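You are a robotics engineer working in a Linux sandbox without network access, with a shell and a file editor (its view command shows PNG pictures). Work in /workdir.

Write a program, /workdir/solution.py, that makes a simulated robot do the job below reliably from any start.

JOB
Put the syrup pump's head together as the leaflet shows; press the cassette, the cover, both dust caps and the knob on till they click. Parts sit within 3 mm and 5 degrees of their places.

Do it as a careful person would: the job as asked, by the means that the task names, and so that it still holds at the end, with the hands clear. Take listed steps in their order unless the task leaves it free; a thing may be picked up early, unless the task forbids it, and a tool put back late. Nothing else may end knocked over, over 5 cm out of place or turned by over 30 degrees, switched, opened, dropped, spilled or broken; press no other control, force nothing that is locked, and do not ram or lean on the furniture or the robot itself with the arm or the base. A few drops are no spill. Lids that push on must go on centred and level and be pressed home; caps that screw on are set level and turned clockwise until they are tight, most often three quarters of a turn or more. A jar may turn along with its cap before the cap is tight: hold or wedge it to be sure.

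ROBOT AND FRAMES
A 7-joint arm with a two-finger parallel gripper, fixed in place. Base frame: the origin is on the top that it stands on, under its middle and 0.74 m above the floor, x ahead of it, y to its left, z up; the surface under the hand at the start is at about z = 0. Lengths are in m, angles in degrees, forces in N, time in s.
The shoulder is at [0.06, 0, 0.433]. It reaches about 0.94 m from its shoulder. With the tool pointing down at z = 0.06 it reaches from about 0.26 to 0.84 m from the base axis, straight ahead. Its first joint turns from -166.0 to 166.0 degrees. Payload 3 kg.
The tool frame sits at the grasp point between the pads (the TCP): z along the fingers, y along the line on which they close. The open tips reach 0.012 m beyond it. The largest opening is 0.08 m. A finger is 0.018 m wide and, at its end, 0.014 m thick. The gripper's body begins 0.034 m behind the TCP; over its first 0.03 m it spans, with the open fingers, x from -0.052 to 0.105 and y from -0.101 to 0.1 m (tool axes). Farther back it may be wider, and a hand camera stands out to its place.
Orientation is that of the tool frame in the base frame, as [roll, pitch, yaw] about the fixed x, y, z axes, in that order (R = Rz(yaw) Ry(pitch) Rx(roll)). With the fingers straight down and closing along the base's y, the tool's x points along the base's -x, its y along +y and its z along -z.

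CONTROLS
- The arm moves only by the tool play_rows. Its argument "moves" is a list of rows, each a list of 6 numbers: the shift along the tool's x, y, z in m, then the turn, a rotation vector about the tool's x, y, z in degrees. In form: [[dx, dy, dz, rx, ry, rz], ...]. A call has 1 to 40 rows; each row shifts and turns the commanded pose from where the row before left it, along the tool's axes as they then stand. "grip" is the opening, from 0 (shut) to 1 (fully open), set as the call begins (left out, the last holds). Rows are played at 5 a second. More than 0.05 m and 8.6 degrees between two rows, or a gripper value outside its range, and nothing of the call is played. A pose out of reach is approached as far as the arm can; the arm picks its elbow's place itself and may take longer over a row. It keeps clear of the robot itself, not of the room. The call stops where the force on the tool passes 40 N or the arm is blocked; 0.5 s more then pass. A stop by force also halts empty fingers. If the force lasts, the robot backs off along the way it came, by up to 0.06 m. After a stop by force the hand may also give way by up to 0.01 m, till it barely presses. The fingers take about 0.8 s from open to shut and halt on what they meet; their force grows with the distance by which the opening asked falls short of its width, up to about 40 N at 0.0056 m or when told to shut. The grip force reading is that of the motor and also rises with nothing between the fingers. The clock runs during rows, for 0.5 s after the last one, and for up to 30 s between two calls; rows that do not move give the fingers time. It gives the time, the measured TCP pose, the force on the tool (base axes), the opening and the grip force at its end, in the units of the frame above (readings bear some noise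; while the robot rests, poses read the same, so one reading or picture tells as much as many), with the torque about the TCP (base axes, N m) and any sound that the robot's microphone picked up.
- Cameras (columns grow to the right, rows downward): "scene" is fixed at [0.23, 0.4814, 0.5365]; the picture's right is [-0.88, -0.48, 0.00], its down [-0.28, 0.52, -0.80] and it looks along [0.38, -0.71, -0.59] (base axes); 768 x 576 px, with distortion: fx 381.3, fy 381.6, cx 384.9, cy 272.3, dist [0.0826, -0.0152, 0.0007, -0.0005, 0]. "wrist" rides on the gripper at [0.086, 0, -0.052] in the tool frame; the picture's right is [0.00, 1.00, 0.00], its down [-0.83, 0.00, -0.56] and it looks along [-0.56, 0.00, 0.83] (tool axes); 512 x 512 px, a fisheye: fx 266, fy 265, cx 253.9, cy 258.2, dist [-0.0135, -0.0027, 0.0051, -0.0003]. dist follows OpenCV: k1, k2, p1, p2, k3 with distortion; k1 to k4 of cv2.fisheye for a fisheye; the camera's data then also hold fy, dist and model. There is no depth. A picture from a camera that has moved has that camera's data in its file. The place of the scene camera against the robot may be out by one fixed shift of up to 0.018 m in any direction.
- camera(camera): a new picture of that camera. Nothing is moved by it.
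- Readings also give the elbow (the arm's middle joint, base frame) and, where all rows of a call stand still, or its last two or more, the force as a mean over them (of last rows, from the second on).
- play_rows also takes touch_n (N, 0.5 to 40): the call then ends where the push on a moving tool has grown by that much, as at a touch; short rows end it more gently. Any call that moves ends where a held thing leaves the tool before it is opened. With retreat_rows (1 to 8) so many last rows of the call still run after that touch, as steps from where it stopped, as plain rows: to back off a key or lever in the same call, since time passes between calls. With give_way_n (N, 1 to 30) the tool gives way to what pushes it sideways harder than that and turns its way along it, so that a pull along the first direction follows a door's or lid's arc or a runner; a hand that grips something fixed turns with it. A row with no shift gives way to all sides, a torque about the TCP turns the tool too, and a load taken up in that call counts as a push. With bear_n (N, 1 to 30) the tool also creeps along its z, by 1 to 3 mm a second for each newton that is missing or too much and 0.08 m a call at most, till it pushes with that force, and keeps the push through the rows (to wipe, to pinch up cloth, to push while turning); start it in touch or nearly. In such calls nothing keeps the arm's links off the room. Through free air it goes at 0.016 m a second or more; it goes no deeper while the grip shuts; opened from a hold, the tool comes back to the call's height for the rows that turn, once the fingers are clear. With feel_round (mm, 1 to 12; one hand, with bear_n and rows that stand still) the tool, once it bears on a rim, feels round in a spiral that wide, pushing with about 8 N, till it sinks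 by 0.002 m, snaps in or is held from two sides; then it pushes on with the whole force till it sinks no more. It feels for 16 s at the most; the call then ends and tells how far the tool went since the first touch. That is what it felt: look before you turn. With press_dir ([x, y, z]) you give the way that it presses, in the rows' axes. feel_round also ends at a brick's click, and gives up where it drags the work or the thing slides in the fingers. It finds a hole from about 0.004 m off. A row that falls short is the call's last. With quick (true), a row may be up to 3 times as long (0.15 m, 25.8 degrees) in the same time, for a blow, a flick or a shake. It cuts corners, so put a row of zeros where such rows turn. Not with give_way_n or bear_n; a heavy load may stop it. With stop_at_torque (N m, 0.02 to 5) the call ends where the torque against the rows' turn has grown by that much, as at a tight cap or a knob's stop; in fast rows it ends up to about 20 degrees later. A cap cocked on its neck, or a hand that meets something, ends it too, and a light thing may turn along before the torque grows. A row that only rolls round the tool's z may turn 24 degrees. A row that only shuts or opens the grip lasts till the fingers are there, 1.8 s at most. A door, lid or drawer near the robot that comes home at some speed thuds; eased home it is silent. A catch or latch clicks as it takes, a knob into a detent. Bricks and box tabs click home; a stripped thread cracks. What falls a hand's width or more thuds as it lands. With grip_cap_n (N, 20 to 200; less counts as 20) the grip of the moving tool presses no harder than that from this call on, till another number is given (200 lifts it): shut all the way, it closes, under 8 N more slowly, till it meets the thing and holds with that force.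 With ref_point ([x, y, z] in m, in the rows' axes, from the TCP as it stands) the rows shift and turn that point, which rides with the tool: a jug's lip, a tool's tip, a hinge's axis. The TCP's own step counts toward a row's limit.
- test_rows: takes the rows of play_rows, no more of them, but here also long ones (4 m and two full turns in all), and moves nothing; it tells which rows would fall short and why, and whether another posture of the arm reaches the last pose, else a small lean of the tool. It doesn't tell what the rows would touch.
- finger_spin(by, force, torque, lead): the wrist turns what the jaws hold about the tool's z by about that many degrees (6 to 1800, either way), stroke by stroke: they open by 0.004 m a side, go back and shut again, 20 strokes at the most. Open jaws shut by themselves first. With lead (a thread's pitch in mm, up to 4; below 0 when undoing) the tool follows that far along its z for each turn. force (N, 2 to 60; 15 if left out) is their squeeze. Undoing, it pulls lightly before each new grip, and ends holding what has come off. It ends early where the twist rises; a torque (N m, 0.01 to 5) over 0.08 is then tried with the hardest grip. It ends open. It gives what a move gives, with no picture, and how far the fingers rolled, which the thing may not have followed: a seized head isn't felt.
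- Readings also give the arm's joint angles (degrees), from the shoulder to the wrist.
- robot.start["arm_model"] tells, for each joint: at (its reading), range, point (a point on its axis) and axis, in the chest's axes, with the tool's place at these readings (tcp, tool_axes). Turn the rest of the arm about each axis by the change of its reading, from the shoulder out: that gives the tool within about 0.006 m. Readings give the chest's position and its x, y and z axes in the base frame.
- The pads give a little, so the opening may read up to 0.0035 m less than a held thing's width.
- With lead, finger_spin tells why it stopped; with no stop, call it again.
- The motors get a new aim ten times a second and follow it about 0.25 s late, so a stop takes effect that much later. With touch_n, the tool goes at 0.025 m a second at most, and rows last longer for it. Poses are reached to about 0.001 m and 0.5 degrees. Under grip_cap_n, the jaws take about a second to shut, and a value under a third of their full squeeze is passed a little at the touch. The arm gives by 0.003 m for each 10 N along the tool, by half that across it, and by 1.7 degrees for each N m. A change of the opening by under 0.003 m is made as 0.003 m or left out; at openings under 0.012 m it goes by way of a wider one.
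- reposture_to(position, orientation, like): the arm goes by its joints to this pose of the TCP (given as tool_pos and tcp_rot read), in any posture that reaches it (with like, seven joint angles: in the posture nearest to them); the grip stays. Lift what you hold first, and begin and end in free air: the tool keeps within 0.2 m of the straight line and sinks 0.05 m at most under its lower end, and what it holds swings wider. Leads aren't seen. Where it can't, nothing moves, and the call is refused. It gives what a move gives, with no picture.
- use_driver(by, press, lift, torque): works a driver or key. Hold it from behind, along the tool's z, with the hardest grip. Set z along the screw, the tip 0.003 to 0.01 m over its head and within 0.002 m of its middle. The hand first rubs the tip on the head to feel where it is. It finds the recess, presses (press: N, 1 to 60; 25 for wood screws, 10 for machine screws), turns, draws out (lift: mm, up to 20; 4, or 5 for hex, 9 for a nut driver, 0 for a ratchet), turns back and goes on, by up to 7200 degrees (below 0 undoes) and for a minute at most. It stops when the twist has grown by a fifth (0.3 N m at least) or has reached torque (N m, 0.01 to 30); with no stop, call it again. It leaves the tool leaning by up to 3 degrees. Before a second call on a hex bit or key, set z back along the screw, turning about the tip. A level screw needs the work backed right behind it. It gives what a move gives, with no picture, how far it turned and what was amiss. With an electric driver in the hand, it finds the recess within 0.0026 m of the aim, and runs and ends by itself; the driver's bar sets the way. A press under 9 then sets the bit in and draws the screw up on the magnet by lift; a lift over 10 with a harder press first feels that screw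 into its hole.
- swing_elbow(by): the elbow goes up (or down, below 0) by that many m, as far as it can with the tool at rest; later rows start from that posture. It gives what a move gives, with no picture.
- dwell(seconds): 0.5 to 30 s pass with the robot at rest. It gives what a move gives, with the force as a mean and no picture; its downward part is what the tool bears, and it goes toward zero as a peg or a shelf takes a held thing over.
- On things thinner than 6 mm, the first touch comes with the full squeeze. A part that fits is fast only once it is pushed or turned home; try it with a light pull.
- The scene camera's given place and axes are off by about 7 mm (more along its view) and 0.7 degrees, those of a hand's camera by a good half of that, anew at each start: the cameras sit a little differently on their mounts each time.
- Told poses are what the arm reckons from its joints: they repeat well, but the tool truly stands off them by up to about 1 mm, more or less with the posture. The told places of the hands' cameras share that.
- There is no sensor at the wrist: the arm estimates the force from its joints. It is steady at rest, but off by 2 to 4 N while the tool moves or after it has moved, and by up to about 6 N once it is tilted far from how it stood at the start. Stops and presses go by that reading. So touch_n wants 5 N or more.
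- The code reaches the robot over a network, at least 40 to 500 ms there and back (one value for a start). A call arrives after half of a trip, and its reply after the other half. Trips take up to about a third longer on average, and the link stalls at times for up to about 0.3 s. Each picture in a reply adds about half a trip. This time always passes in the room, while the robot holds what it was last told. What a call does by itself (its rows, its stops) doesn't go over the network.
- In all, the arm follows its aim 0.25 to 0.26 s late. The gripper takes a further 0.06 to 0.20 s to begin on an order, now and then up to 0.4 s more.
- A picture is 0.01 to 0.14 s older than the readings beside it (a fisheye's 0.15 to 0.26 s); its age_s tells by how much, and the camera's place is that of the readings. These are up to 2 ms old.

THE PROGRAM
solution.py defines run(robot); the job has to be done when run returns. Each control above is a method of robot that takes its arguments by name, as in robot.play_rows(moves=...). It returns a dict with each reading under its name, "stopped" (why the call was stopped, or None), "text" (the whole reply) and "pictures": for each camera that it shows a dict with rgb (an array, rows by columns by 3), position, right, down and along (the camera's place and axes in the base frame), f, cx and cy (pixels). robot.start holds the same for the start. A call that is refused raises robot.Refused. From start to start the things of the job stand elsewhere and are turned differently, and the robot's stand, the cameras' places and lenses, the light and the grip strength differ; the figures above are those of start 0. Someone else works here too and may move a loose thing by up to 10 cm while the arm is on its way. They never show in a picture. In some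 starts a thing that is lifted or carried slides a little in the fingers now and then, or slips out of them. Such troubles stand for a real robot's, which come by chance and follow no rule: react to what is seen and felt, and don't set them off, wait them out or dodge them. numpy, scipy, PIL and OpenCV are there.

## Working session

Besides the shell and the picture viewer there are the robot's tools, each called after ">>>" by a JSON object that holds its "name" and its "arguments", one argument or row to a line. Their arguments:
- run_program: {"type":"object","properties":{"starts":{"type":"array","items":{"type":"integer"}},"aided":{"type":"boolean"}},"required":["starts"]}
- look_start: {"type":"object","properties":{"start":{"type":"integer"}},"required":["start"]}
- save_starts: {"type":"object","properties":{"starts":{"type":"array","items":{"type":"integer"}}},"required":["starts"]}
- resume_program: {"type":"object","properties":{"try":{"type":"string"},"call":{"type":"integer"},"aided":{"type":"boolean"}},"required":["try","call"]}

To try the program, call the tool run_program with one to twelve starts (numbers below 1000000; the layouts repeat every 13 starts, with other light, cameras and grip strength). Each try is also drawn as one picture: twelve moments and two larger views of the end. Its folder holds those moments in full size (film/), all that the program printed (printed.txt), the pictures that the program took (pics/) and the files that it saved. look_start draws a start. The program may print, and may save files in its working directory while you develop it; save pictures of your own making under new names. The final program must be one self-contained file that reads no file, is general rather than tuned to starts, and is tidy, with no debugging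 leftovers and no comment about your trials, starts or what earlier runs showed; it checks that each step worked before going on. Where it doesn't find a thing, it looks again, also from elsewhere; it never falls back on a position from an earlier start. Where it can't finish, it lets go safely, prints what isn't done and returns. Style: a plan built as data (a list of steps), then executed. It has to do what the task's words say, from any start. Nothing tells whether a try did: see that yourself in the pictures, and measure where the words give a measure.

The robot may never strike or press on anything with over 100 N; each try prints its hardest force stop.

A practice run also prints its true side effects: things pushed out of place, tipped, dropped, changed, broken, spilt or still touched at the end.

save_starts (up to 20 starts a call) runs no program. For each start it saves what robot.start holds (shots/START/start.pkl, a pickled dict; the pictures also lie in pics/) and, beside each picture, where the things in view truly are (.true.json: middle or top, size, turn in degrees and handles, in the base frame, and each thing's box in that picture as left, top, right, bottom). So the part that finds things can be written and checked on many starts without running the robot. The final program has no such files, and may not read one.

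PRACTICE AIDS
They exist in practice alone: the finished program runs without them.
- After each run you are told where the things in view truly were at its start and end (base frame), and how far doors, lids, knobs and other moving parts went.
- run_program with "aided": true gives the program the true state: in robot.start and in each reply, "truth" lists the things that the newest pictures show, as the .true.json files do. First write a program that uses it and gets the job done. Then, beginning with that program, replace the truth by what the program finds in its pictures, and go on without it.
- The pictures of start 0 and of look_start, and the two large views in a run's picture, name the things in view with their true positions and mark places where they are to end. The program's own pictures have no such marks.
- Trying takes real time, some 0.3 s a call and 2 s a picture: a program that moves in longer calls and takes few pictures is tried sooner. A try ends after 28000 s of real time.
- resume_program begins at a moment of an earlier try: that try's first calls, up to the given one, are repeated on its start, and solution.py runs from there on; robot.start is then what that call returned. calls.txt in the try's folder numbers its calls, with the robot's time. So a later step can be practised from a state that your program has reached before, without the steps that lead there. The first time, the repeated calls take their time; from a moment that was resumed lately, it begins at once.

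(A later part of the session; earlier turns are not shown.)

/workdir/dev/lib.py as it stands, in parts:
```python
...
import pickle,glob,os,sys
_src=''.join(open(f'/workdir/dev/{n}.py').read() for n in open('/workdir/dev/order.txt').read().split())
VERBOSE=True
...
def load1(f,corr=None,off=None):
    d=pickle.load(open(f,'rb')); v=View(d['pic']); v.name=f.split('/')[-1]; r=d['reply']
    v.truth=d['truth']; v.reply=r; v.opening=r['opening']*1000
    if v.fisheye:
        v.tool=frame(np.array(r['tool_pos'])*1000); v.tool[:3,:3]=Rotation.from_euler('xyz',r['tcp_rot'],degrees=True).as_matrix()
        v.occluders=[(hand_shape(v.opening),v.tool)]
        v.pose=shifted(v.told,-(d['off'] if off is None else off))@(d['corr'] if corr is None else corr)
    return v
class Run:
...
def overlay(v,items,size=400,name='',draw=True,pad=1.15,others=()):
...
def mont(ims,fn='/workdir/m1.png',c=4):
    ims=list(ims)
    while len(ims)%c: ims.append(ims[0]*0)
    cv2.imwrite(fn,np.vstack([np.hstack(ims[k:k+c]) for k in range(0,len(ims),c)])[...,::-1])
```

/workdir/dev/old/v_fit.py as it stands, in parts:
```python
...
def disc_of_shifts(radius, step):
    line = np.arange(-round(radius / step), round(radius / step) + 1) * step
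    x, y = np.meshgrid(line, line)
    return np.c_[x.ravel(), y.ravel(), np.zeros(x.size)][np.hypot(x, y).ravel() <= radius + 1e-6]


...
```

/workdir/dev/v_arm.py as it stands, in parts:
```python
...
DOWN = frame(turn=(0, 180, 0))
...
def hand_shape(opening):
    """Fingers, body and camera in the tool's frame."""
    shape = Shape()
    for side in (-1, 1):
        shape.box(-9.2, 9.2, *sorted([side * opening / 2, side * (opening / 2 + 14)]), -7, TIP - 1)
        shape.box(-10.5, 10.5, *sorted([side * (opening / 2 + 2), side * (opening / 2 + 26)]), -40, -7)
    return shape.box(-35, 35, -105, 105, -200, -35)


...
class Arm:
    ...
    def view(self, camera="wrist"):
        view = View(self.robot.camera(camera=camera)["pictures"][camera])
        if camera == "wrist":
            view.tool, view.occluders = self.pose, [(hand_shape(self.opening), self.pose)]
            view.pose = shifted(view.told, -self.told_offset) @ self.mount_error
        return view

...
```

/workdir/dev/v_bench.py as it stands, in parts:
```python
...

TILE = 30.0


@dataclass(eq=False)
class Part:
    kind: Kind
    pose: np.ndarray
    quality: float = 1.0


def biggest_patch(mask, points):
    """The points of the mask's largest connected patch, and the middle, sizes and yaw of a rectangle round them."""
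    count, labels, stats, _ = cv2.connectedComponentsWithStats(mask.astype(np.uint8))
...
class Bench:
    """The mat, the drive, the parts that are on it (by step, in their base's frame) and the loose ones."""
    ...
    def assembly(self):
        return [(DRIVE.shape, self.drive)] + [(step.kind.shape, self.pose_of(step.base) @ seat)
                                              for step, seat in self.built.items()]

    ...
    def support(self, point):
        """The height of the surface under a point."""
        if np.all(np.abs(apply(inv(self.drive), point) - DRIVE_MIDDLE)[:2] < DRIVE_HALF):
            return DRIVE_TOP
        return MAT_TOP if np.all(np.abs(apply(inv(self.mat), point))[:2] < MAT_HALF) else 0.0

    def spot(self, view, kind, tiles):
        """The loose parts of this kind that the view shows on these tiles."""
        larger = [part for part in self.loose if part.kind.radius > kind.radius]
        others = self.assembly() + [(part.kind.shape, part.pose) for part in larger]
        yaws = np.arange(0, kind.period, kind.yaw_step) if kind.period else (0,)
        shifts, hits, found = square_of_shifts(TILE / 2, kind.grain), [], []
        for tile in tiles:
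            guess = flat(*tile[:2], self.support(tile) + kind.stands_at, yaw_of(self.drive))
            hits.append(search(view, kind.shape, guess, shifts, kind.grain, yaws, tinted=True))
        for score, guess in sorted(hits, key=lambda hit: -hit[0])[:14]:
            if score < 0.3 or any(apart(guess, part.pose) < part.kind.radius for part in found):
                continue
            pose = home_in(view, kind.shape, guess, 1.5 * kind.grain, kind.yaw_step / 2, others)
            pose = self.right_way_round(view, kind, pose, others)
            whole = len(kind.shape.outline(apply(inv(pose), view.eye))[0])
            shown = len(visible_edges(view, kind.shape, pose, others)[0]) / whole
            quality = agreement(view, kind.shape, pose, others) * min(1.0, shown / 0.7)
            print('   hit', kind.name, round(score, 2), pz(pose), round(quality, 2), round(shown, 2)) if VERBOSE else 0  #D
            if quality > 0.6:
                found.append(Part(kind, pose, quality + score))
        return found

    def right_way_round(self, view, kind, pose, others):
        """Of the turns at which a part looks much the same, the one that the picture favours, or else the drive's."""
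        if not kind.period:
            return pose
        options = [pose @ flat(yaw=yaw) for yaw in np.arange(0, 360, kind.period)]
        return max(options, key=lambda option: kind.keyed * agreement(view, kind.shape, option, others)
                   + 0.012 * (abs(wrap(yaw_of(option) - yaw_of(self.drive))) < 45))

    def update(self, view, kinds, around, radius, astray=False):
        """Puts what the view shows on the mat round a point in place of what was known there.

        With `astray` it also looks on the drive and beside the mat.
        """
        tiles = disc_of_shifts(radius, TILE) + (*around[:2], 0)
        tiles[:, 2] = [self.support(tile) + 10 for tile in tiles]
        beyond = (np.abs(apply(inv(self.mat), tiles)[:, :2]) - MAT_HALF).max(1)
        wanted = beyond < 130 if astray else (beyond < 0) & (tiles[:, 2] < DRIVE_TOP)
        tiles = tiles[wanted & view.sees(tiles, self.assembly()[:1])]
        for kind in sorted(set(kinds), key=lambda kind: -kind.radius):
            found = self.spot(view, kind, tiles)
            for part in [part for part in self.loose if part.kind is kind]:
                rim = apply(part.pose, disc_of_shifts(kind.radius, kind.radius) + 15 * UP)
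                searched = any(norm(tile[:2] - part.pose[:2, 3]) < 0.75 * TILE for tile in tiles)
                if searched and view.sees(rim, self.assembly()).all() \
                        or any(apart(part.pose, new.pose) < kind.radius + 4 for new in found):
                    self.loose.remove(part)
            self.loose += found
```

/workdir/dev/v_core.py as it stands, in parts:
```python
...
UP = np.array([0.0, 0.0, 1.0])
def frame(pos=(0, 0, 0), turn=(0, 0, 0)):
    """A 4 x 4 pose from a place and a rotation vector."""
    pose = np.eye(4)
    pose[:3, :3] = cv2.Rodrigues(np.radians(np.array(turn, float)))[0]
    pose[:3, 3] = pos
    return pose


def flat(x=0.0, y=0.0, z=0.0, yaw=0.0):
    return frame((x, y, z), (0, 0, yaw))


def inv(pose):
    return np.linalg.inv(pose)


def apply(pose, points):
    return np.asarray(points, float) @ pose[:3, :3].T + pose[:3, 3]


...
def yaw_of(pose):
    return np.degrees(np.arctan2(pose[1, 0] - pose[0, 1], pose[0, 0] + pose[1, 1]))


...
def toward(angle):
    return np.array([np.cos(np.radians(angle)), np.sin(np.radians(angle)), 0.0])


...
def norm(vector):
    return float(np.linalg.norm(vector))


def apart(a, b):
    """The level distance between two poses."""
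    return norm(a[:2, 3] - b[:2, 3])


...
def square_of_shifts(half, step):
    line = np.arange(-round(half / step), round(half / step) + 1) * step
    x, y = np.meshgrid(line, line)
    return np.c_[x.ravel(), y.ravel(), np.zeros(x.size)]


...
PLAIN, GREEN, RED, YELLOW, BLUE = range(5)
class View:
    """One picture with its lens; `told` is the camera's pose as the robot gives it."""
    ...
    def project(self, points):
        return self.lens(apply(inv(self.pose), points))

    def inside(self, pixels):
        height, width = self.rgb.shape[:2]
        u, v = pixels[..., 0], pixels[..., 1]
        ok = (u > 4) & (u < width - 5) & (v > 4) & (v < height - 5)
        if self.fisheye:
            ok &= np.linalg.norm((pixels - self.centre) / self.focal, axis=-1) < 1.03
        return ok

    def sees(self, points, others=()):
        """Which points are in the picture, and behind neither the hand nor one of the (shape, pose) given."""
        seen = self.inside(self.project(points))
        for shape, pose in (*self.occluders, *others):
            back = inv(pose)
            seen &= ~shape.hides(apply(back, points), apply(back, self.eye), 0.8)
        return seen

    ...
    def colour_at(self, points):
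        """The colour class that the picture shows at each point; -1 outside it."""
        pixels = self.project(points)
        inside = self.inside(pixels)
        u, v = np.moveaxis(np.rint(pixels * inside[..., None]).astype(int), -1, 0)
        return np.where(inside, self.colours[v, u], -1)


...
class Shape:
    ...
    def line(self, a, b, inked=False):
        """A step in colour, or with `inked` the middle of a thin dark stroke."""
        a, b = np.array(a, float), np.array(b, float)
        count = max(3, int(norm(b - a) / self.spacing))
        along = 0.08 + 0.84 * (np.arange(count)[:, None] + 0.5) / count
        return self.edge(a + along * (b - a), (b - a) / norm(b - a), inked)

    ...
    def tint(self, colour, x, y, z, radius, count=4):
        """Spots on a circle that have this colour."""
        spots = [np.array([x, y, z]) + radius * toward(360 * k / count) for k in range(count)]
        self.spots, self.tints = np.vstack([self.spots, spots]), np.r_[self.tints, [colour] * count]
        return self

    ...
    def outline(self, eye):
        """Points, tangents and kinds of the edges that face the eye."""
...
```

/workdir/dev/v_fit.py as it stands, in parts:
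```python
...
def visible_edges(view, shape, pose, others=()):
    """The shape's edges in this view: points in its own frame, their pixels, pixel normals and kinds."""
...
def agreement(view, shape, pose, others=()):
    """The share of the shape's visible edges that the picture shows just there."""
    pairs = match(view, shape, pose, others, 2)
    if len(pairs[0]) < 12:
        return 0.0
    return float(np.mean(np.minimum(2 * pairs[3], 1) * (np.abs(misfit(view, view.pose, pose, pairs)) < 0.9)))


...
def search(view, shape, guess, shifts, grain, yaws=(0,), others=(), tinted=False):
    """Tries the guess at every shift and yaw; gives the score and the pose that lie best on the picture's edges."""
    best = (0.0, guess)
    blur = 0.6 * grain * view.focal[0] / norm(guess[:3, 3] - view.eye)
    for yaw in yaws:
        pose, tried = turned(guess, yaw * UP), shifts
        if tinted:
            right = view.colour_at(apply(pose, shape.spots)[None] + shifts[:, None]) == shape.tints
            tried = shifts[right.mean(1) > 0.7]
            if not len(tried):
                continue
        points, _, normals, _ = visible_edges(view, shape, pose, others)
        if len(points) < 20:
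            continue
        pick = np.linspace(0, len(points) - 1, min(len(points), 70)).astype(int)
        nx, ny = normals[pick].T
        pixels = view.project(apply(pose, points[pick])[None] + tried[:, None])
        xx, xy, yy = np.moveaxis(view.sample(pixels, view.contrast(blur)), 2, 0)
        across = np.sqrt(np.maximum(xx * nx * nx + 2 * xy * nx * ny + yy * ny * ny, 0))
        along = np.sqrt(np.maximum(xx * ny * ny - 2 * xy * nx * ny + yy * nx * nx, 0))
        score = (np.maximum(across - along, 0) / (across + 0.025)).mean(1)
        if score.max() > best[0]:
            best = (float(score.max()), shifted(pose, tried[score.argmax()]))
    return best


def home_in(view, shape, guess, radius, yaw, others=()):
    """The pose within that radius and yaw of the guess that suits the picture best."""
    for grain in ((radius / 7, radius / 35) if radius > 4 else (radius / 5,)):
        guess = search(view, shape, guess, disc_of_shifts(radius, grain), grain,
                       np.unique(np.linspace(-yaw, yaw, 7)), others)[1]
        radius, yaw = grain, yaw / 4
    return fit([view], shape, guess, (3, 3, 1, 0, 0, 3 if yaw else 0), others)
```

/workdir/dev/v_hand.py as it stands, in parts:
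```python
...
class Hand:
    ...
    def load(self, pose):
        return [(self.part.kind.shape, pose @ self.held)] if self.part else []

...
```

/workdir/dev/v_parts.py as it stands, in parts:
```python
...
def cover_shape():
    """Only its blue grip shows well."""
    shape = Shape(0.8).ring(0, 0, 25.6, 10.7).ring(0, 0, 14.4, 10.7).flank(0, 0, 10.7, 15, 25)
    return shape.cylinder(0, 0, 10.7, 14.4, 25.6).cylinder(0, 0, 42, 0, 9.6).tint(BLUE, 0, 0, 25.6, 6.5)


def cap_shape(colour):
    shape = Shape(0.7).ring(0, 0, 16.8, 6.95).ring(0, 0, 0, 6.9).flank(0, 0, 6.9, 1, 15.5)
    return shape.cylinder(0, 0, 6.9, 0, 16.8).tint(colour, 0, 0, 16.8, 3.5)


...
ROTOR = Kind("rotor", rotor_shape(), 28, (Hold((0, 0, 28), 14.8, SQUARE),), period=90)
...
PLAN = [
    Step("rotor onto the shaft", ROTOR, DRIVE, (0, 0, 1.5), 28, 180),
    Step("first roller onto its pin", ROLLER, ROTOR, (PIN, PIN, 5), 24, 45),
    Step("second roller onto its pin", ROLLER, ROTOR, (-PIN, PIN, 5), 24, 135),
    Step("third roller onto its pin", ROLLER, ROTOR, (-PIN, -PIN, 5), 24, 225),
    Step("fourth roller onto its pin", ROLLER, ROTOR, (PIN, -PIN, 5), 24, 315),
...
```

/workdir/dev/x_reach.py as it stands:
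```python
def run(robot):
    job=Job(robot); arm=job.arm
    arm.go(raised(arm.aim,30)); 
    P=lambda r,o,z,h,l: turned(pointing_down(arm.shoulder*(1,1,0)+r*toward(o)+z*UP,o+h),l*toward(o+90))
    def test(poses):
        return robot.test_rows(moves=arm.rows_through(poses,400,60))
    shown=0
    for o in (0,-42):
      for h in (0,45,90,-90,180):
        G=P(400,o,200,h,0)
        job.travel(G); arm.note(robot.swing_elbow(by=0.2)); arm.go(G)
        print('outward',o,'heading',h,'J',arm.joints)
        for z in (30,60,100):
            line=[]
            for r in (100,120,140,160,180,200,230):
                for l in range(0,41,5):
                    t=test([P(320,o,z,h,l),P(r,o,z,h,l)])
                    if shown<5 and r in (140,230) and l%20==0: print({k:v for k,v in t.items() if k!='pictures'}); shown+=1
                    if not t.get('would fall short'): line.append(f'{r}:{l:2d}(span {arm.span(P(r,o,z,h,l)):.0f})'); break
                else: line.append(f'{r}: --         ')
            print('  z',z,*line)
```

View /workdir/m1.png

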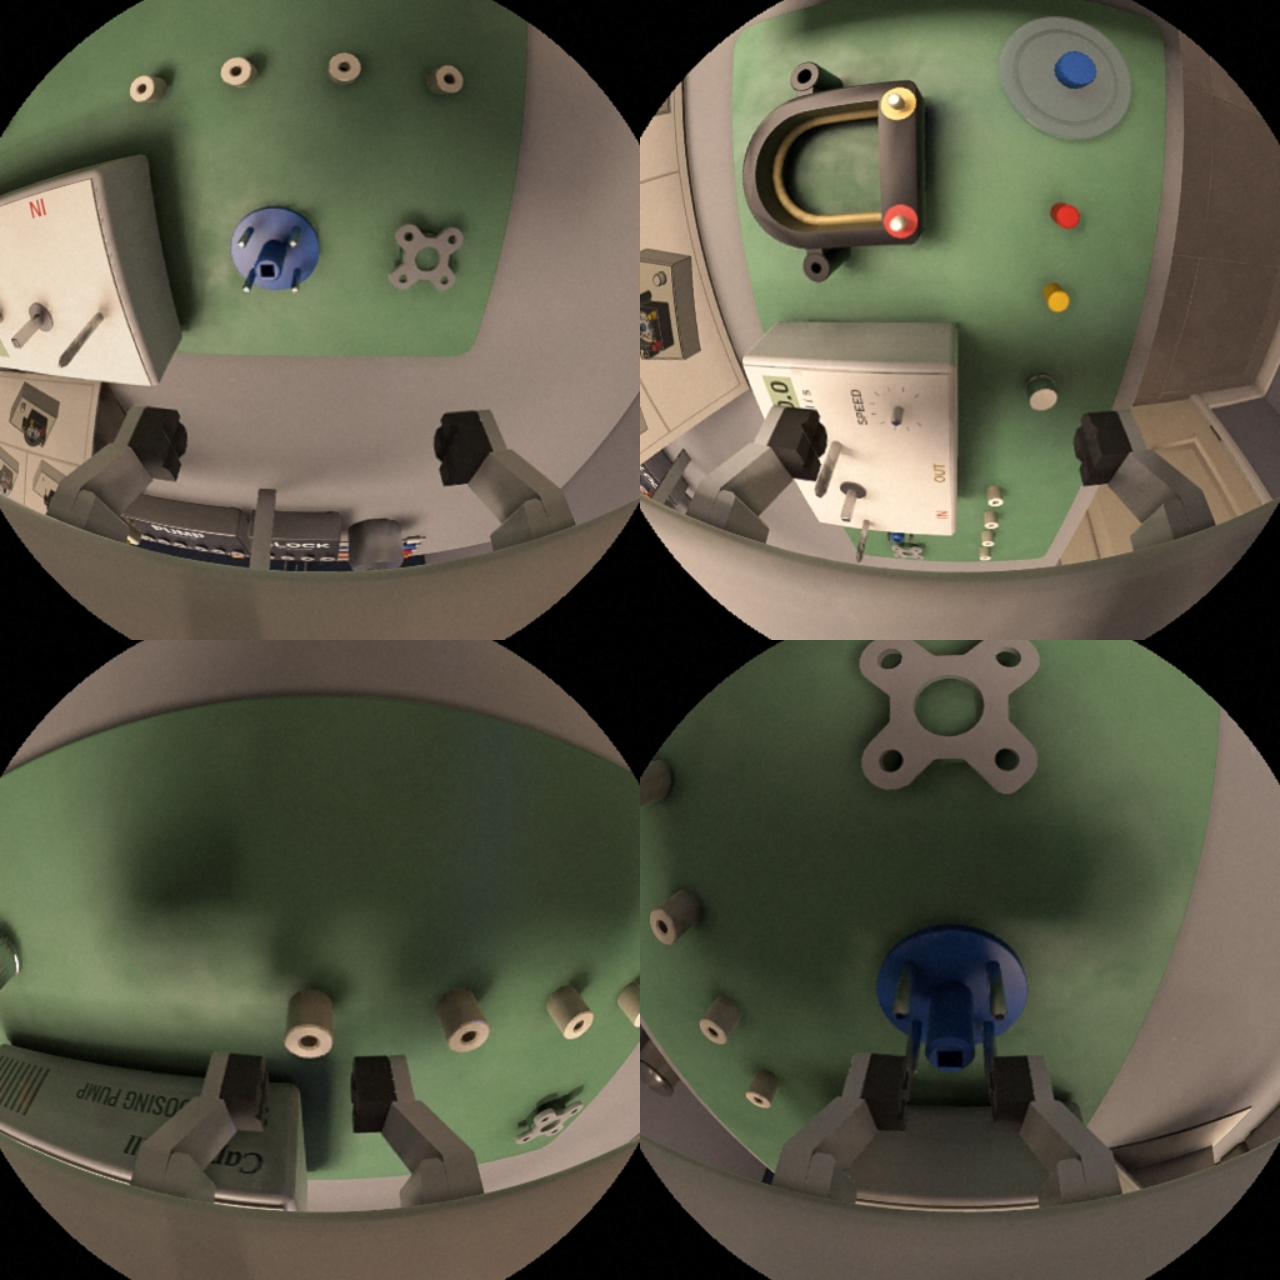

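```bash
cd /workdir; ls runs/010_start0/film runs/012_start12/film; python3 - <<'E'
import cv2,glob,numpy as np
fs=sorted(glob.glob('/workdir/shots/*/pics/*scene.png'),key=lambda f:int(f.split('/')[3]))
import json,pickle,sys
sys.path.insert(0,'/workdir/dev')
from lib import *
ims=[]
for s in range(33):
    d=pickle.load(open(f'/workdir/shots/{s}/start.pkl','rb'))
    v=View(d['pictures']['scene']); p=np.array(d['tool_pos'])*1000
    dist=norm(p-v.eye); px=v.project(p[None]+[0,0,60])[0]
    if v.inside(px[None])[0]: ims.append((dist,s,px,v))
ims.sort(key=lambda t:t[0]); out=[]
for dist,s,px,v in ims[:8]:
    w=381*330/dist; sc=450/w
    M=np.array([[sc,0,225-sc*px[0]],[0,sc,225-sc*px[1]]])
    im=cv2.warpAffine(v.rgb,M,(450,450),flags=cv2.INTER_CUBIC); im=(255*(im/255.)**0.7).astype(np.uint8)
    cv2.putText(im,f'{s} {dist:.0f}',(3,14),0,0.5,(255,255,0),1); out.append(im)
mont(out)
E
```

```text
runs/010_start0/film:
00_0s.png
01_14s.png
02_35s.png
03_70s.png
04_104s.png
05_144s.png
06_186s.png
07_222s.png
08_261s.png
09_308s.png
10_366s.png
11_423s.png

runs/012_start12/film:
00_0s.png
01_13s.png
02_27s.png
03_39s.png
04_54s.png
05_66s.png
06_75s.png
07_90s.png
08_103s.png
09_119s.png
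10_133s.png
11_141s.png
```

View /workdir/m1.png

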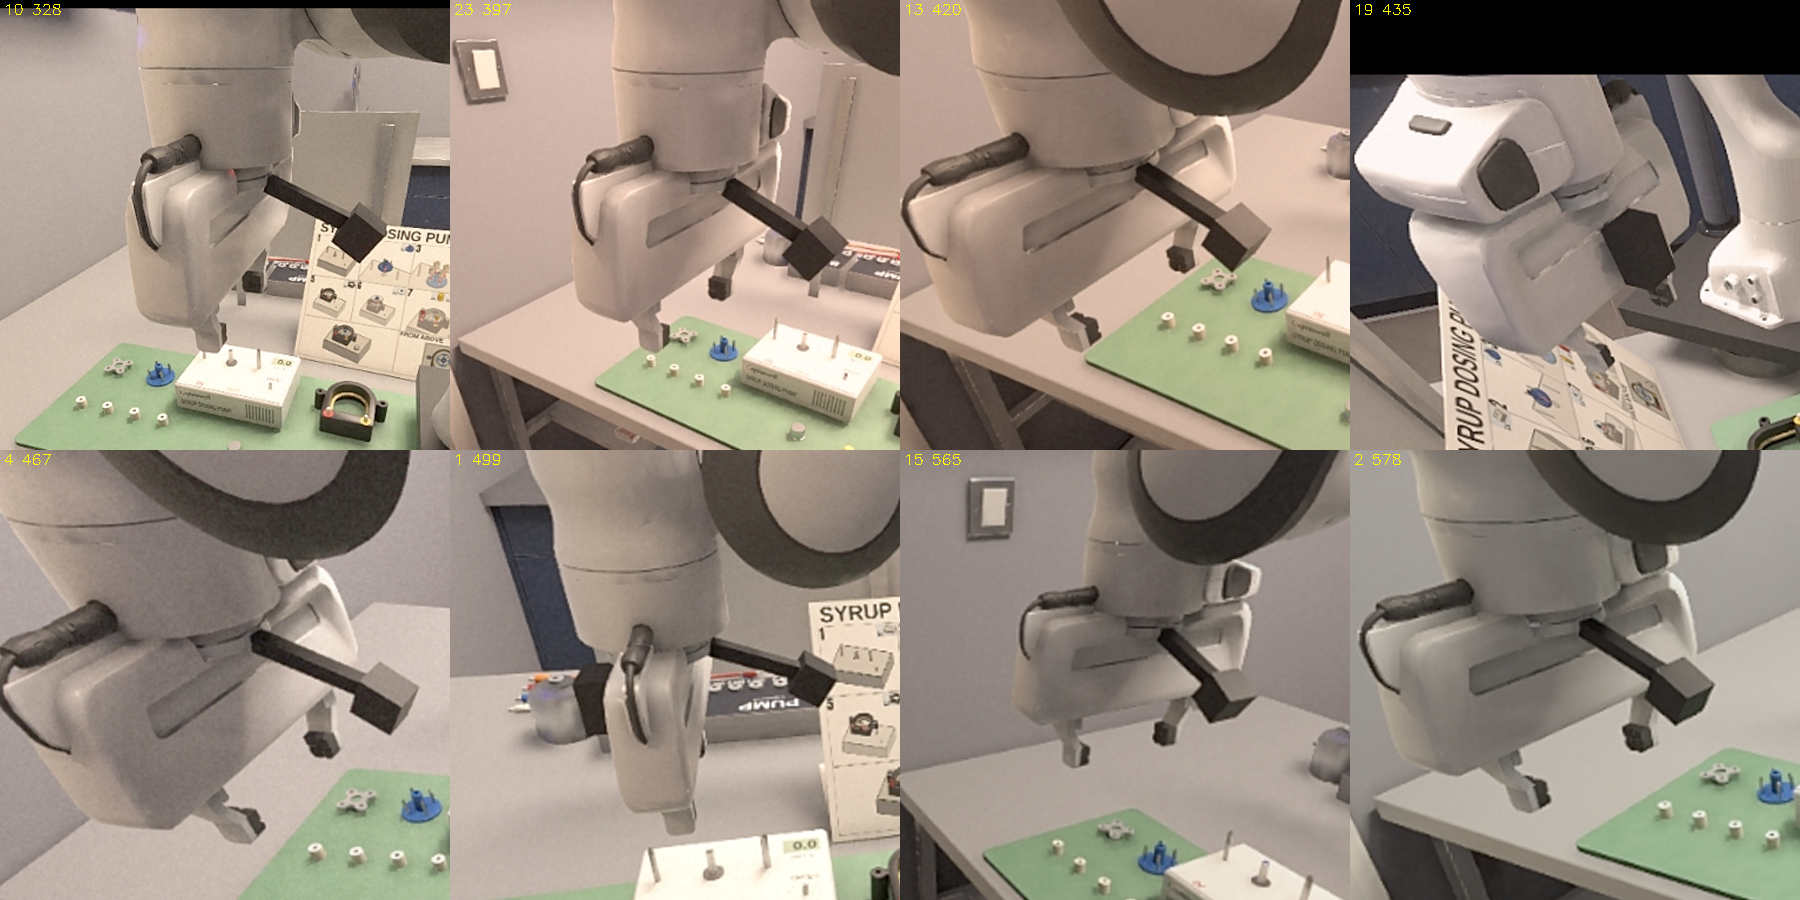

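```bash
cd /workdir/dev; cat > t.py <<'E'
from lib import *
out=[]
for s in (1,19,14,6):
    d=pickle.load(open(f'/workdir/shots/{s}/start.pkl','rb'))
    v=View(d['pictures']['scene']); T=frame(np.array(d['tool_pos'])*1000); T[:3,:3]=Rotation.from_euler('xyz',d['tcp_rot'],degrees=True).as_matrix()
    p=T[:3,3]; dist=norm(p-v.eye); px=v.project(p[None]+[0,0,50])[0]
    w=381*280/dist; sc=800/w
    M=np.array([[sc,0,400-sc*px[0]],[0,sc,400-sc*px[1]]])
    im=cv2.warpAffine(v.rgb,M,(800,800),flags=cv2.INTER_CUBIC); im=(255*(im/255.)**0.6).astype(np.uint8)
    def box(x0,x1,y0,y1,z0,z1,col):
        import itertools
        c=list(itertools.product((x0,x1),(y0,y1),(z0,z1)))
        for a,b in itertools.combinations(c,2):
            if sum(u!=w for u,w in zip(a,b))==1:
                q=v.project(apply(T,np.array([a,b])))@M[:,:2].T+M[:,2]
                cv2.line(im,tuple(q[0].astype(int).tolist()),tuple(q[1].astype(int).tolist()),col,1,cv2.LINE_AA)
    box(-52,-30,-20,20,-90,-45,(255,0,0)); box(-20,20,-100,100,-100,-37,(0,255,0)); box(-9,9,40,54,-7,12,(0,0,255)); box(-9,9,-54,-40,-7,12,(0,0,255)); box(70,105,-14,14,-75,-39,(255,255,0))
    out.append(im)
mont(out,c=2)
E
python3 t.py
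```

```text
(no output)
```

View /workdir/m1.png

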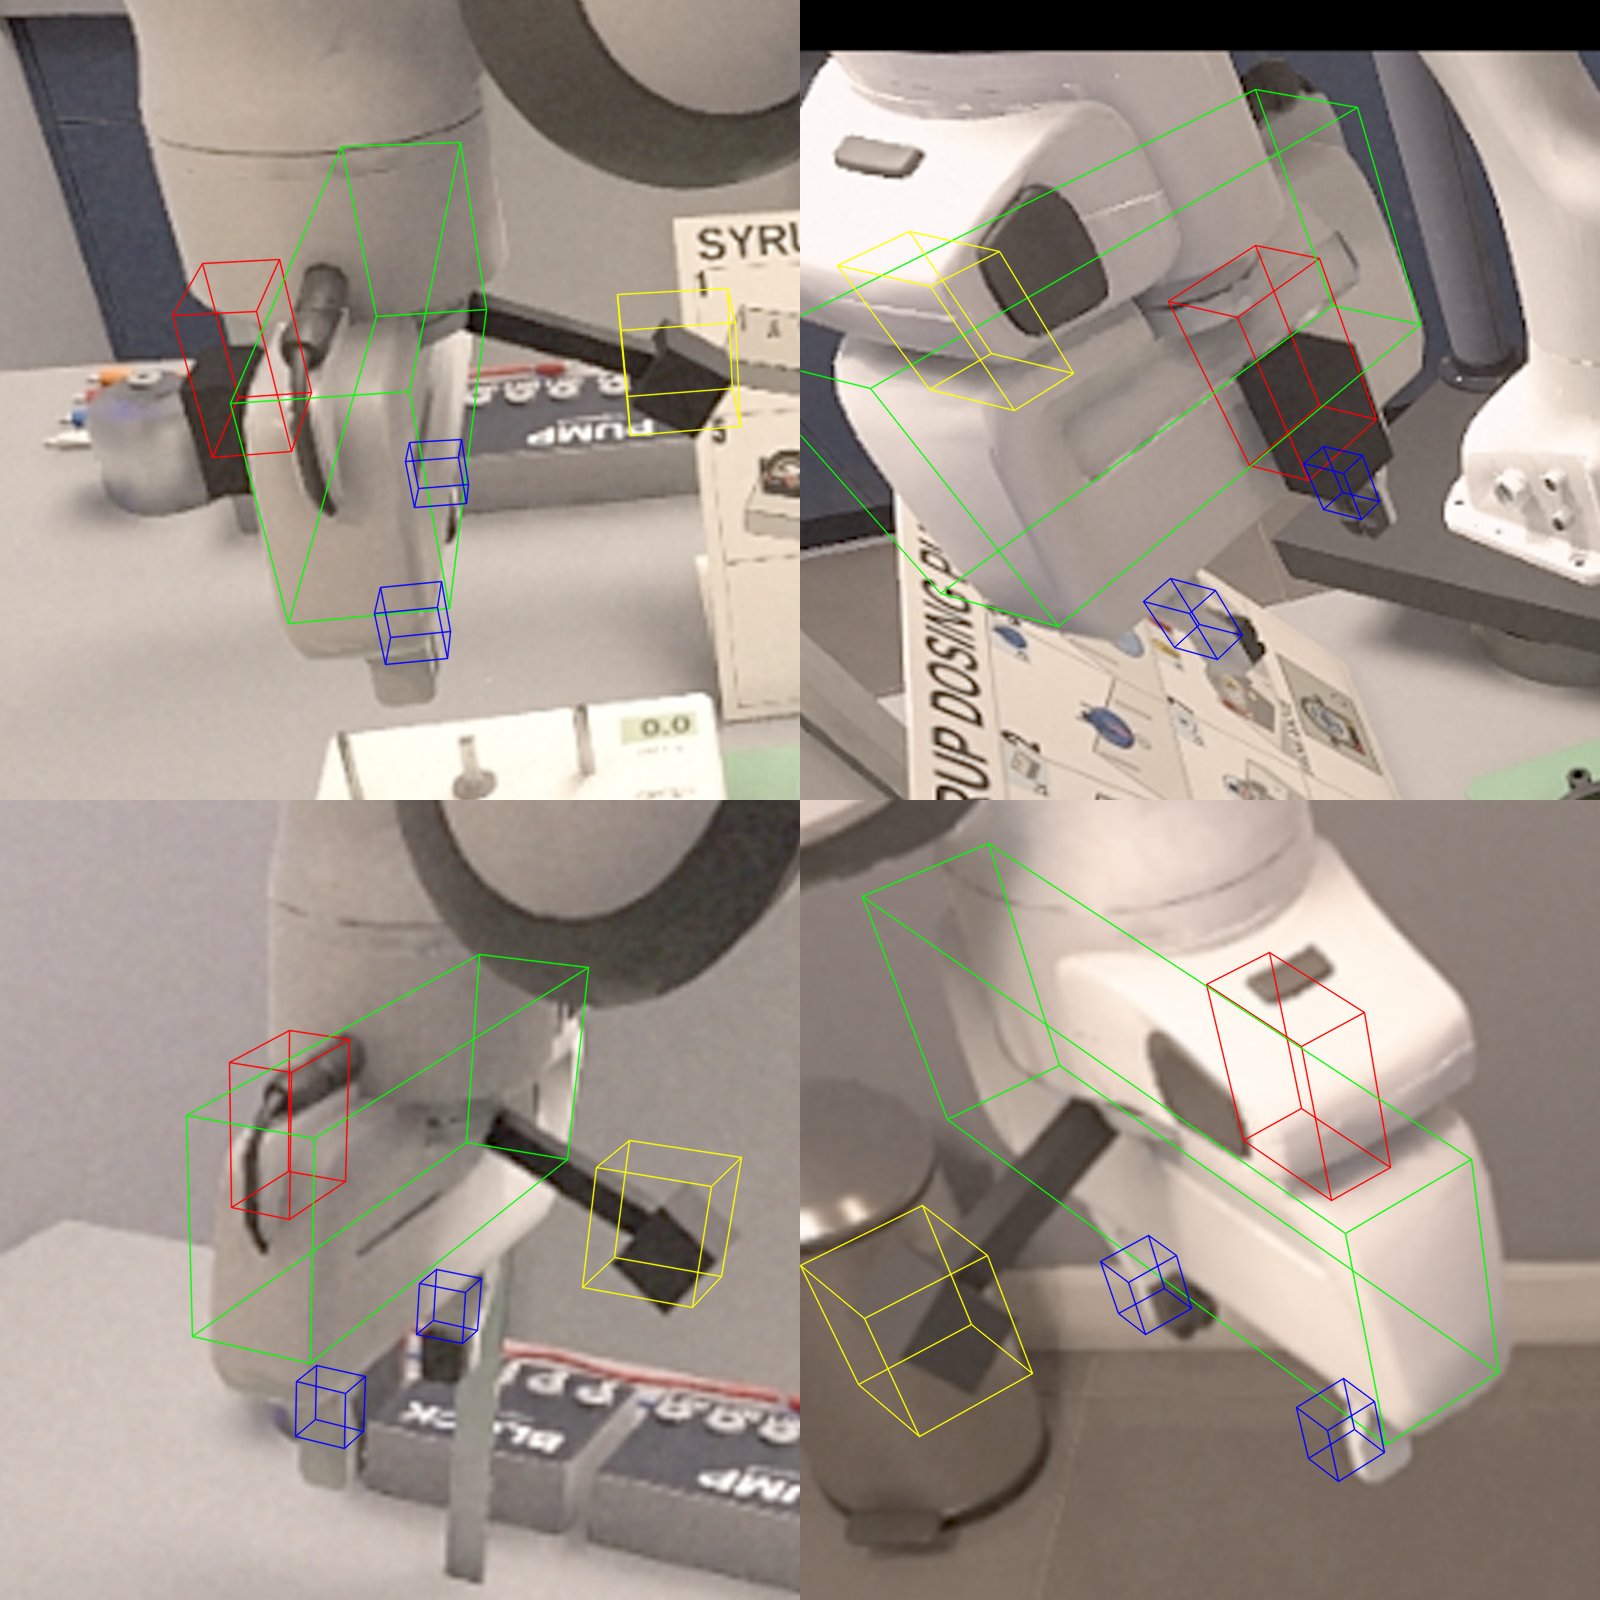

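```bash
cd /workdir/dev
cat > t.py <<'E'
from lib import *
R=Run('/workdir/runs/010_start0')
v=R[10]; st=pickle.load(open(R.f[10],'rb'))['state']
b=Bench(); b.drive=st['drive']; b.mat=st['mat']
pose=flat(632.4,-74.6,10,178.6)
print(v.colour_at(apply(pose,ROTOR.shape.spots)), agreement(v,ROTOR.shape,pose))
px=v.project(apply(pose,ROTOR.shape.spots)).round().astype(int); print(v.image[px[:,1],px[:,0]])
b.update(v,[ROTOR],pose[:3,3],60)
print(search(v,ROTOR.shape,pose,square_of_shifts(3,ROTOR.grain),ROTOR.grain,(0,)))
mont([overlay(v,[(ROTOR.shape,pose)],600,draw=d) for d in (0,1)],c=2)
E
python3 t.py
```

```text
[0 4 0 4 4 4 0 0] 0.8900145292282104
[[167.58 159.12 177.9 ]
 [ 22.51  39.67  69.79]
 [103.5  113.75 152.35]
 [ 23.65  40.86  70.18]
 [ 67.41  83.62 129.97]
 [ 35.46  48.91  74.92]
 [ 95.29 100.49 134.24]
 [ 69.13  77.15  94.66]]
(0.5615249188337141, array([[ -1.  ,  -0.02,   0.  , 632.4 ],
       [  0.02,  -1.  ,   0.  , -74.6 ],
       [  0.  ,   0.  ,   1.  ,  10.  ],
       [  0.  ,   0.  ,   0.  ,   1.  ]]))
```

View /workdir/m1.png

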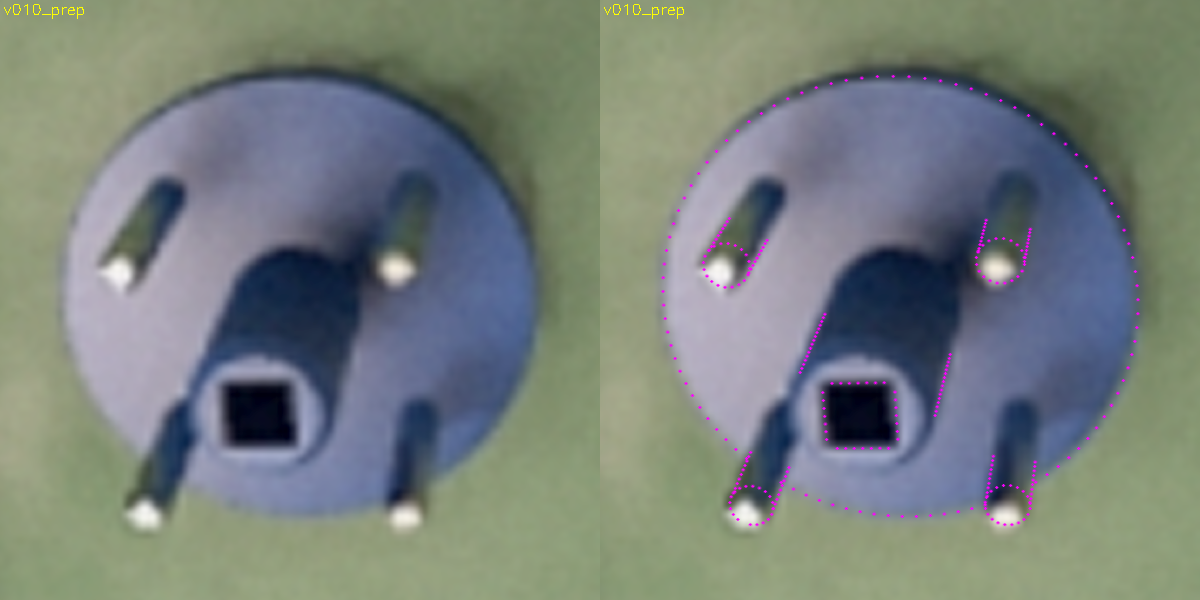

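```bash
cd /workdir/dev; mkdir -p old/c4a; cp v_*.py old/c4a/; python3 - <<'E'
import re
def sub(f,a,b,n=1):
    s=open(f).read(); assert s.count(a)>=1,(f,a); open(f,'w').write(s.replace(a,b,n))
sub('v_fit.py','''            right = view.colour_at(apply(pose, shape.spots)[None] + shifts[:, None]) == shape.tints
            tried = shifts[right.mean(1) > 0.7]
''','''            colours = view.colour_at(apply(pose, shape.spots)[None] + shifts[:, None])
            right, glare = colours == shape.tints, colours == PLAIN
            tried = shifts[((right | glare).mean(1) > 0.7) & (right.mean(1) >= 0.25)]
''')
sub('v_parts.py',"tint(colour, 0, 0, 16.8, 3.5)","tint(colour, 0, 0, 16.8, 3.5).tint(colour, 0, 0, 5, 2)")
sub('v_parts.py',"tint(BLUE, 0, 0, 25.6, 6.5)","tint(BLUE, 0, 0, 25.6, 6.5).tint(BLUE, 0, 0, 17, 6.5)")
sub('v_arm.py',"    return shape.box(-35, 35, -105, 105, -200, -35)","    return shape.box(-35, 35, -105, 105, -200, -35).box(-54, -35, -23, 23, -200, -43)")
s=open('v_bench.py').read()
a=s.index('    def spot(self'); b=s.index('    def right_way_round')
s=s[:a]+'''    def spot(self, view, kind, tiles):
        """What looks like a loose part of this kind on these tiles."""
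        others = self.assembly()
        yaws = np.arange(0, kind.period, kind.yaw_step) if kind.period else (0,)
        shifts, hits, found = square_of_shifts(TILE / 2, kind.grain), [], []
        for tile in tiles:
            guess = flat(*tile[:2], self.support(tile) + kind.stands_at, yaw_of(self.drive))
            hits.append(search(view, kind.shape, guess, shifts, kind.grain, yaws, tinted=True))
        for score, guess in sorted(hits, key=lambda hit: -hit[0])[:14]:
            if score < 0.3 or any(apart(guess, part.pose) < kind.radius for part in found):
                continue
            pose = home_in(view, kind.shape, guess, 1.5 * kind.grain, kind.yaw_step / 2, others)
            pose = self.right_way_round(view, kind, pose, others)
            whole = len(kind.shape.outline(apply(inv(pose), view.eye))[0])
            shown = len(visible_edges(view, kind.shape, pose, others)[0]) / whole
            quality = agreement(view, kind.shape, pose, others) * min(1.0, shown / 0.7)
            if quality > 0.6:
                found.append(Part(kind, pose, quality + score))
                found[-1].dbg = (score, quality, shown)  #D
        return found

'''+s[b:]
a=s.index('        for kind in sorted(set(kinds)')
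s=s[:a]+'''        found = []
        for part in sorted((part for kind in set(kinds) for part in self.spot(view, kind, tiles)),
                           key=lambda part: -part.quality):
            if not any(part.overlaps(other) for other in found):
                found.append(part)
        for part in self.loose:
            rim = apply(part.pose, disc_of_shifts(part.kind.radius, part.kind.radius) + 15 * UP)
            searched = any(norm(tile[:2] - part.pose[:2, 3]) < 0.75 * TILE for tile in tiles)
            if not (searched and view.sees(rim, self.assembly()).all() or any(map(part.overlaps, found))):
                found.append(part)
        self.loose = []
        for part in sorted(found, key=lambda part: -part.quality):
            if part.quality > SURE or len(self.known(part.kind)) < kinds.count(part.kind):
                self.loose.append(part)

    def known(self, kind):
        return [part for part in self.loose if part.kind is kind]
'''
s=s.replace('''    quality: float = 1.0
''','''    quality: float = 1.0

    def overlaps(self, other):
        return apart(self.pose, other.pose) < 0.8 * (min(self.kind.radius, 35) + min(other.kind.radius, 35))
''').replace("TILE = 30.0\n","TILE = 30.0\nSURE = 1.5      # a sighting of this quality needs no second look\n")
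open('v_bench.py','w').write(s)
E
cat > ev.py <<'E'
from lib import *
import time
NAME={'rotor':'pump rotor','roller':'pump roller','star plate':'star plate','cassette':'tube cassette','cover':'clear pump cover','red cap':'red dust cap','yellow cap':'yellow dust cap','knob':'speed knob'}
T,F=[],[]
for run in sys.argv[1:]:
    R=Run('/workdir/runs/'+run); log=open(f'/workdir/runs/{run}/printed.txt').read()
    for i in map(int,re.findall(r'view (\d+)\n  loose',log)):
        v=R[i]; st=pickle.load(open(R.f[i],'rb'))['state']
        b=Bench(); b.drive=st['drive']; b.mat=st['mat']; b.built={PLAN[k]:p for k,p in st['built'].items()}
        t=time.time(); kinds=[s.kind for s in PLAN if s not in b.built]
        around=v.tool[:3,3]+70*toward(yaw_of(v.tool@DOWN)+180)
        b.update(v,kinds*5,around,210); out=[]
        for p in b.loose:
            d=min([norm(np.array(x['centre'][:2])*1000-p.pose[:2,3]) for x in v.truth if x['name']==NAME[p.kind.name]]+[999])
            (T if d<12 else F).append((p.kind.name,*p.dbg,p.quality)); out.append(('' if d<12 else 'FALSE ')+f'{p.kind.name} {p.quality:.2f}')
        print(run,i,f'{time.time()-t:.1f}s',out)
for n in NAME:
    for nm,L in (('true',T),('false',F)):
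        a=np.array([x[1:] for x in L if x[0]==n])
        if len(a): print(n,nm,len(a),'min',a.min(0),'max',a.max(0))
E
python3 ev.py 008_start5 009_start12 010_start0 010_start2 010_start6 010_start12
```

```text
008_start5 8 4.3s ['roller 1.67', 'roller 1.65', 'star plate 1.63', 'roller 1.57', 'roller 1.55', 'rotor 1.38']
008_start5 9 6.0s ['cassette 1.68', 'cover 1.67', 'red cap 1.61', 'yellow cap 1.50', 'FALSE red cap 1.26', 'FALSE knob 1.24', 'FALSE yellow cap 1.23', 'FALSE knob 1.20']
009_start12 9 3.6s ['star plate 1.66', 'roller 1.65', 'roller 1.64', 'roller 1.61', 'roller 1.53', 'rotor 1.42']
009_start12 10 6.8s ['cover 1.69', 'cassette 1.66', 'red cap 1.64', 'yellow cap 1.55', 'FALSE yellow cap 1.34', 'FALSE knob 1.27', 'FALSE knob 1.23']
010_start0 10 4.1s ['roller 1.69', 'roller 1.62', 'star plate 1.62', 'roller 1.58', 'roller 1.57', 'rotor 1.45']
010_start0 11 6.7s ['knob 1.86', 'red cap 1.74', 'cassette 1.70', 'cover 1.68', 'yellow cap 1.63', 'FALSE red cap 1.34', 'FALSE yellow cap 1.31', 'FALSE knob 1.29', 'FALSE knob 1.28']
010_start0 12 4.2s ['roller 1.71', 'roller 1.71', 'roller 1.62', 'star plate 1.61', 'roller 1.60', 'rotor 1.47']
010_start0 13 6.8s ['knob 1.85', 'red cap 1.73', 'cassette 1.72', 'cover 1.65', 'yellow cap 1.65', 'FALSE yellow cap 1.36', 'FALSE red cap 1.34', 'FALSE knob 1.27', 'FALSE knob 1.25']
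010_start0 14 4.2s ['roller 1.73', 'roller 1.67', 'roller 1.63', 'roller 1.62', 'star plate 1.61', 'rotor 1.45']
010_start0 15 6.7s ['knob 1.86', 'red cap 1.75', 'cassette 1.68', 'cover 1.67', 'yellow cap 1.66', 'FALSE yellow cap 1.33', 'FALSE red cap 1.31', 'FALSE knob 1.29', 'FALSE knob 1.23']
010_start0 16 5.0s ['knob 1.88', 'red cap 1.71', 'roller 1.66', 'roller 1.63', 'yellow cap 1.62', 'roller 1.58', 'rotor 1.18']
010_start2 9 4.0s ['roller 1.71', 'star plate 1.65', 'roller 1.60', 'roller 1.59', 'roller 1.52', 'rotor 1.43']
010_start2 10 5.8s ['cover 1.70', 'red cap 1.68', 'cassette 1.67', 'yellow cap 1.50', 'FALSE yellow cap 1.35', 'FALSE red cap 1.31', 'FALSE knob 1.27', 'FALSE knob 1.25']
010_start6 9 4.3s ['roller 1.70', 'star plate 1.64', 'roller 1.63', 'roller 1.55', 'roller 1.54', 'rotor 1.44']
010_start6 10 6.7s ['cassette 1.73', 'cover 1.64', 'red cap 1.60', 'yellow cap 1.52', 'FALSE red cap 1.35', 'FALSE yellow cap 1.31', 'FALSE knob 1.24', 'FALSE knob 1.23']
010_start6 78 0.3s []
010_start6 79 0.5s ['cover 1.67', 'red cap 1.63', 'yellow cap 1.60', 'FALSE knob 0.97']
010_start6 82 0.3s []
010_start6 83 0.4s ['red cap 1.68', 'cover 1.65', 'yellow cap 1.57']
010_start12 9 4.1s ['roller 1.65', 'roller 1.64', 'star plate 1.62', 'roller 1.55', 'roller 1.50', 'rotor 1.42']
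010_start12 10 6.6s ['cover 1.70', 'cassette 1.70', 'red cap 1.69', 'yellow cap 1.54', 'FALSE yellow cap 1.32', 'FALSE knob 1.29', 'FALSE red cap 1.27', 'FALSE knob 1.21', 'FALSE yellow cap 0.93']
rotor true 9 min [0.42 0.76 1.   1.18] max [0.58 0.89 1.   1.47]
roller true 35 min [0.62 0.85 1.   1.5 ] max [0.79 0.98 1.   1.73]
star plate true 8 min [0.69 0.9  1.   1.61] max [0.72 0.94 1.   1.66]
cassette true 8 min [0.72 0.93 1.   1.66] max [0.77 0.98 1.   1.73]
cover true 10 min [0.73 0.9  1.   1.64] max [0.75 0.96 1.   1.7 ]
red cap true 11 min [0.67 0.93 1.   1.6 ] max [0.75 1.   1.   1.75]
red cap false 7 min [0.57 0.68 1.   1.26] max [0.6  0.77 1.   1.35]
yellow cap true 11 min [0.6  0.89 1.   1.5 ] max [0.72 0.98 1.   1.66]
yellow cap false 9 min [0.3  0.63 1.   0.93] max [0.63 0.75 1.   1.36]
knob true 4 min [0.85 1.   1.   1.85] max [0.88 1.   1.   1.88]
knob false 17 min [0.31 0.62 0.55 0.97] max [0.62 0.73 1.   1.29]
```

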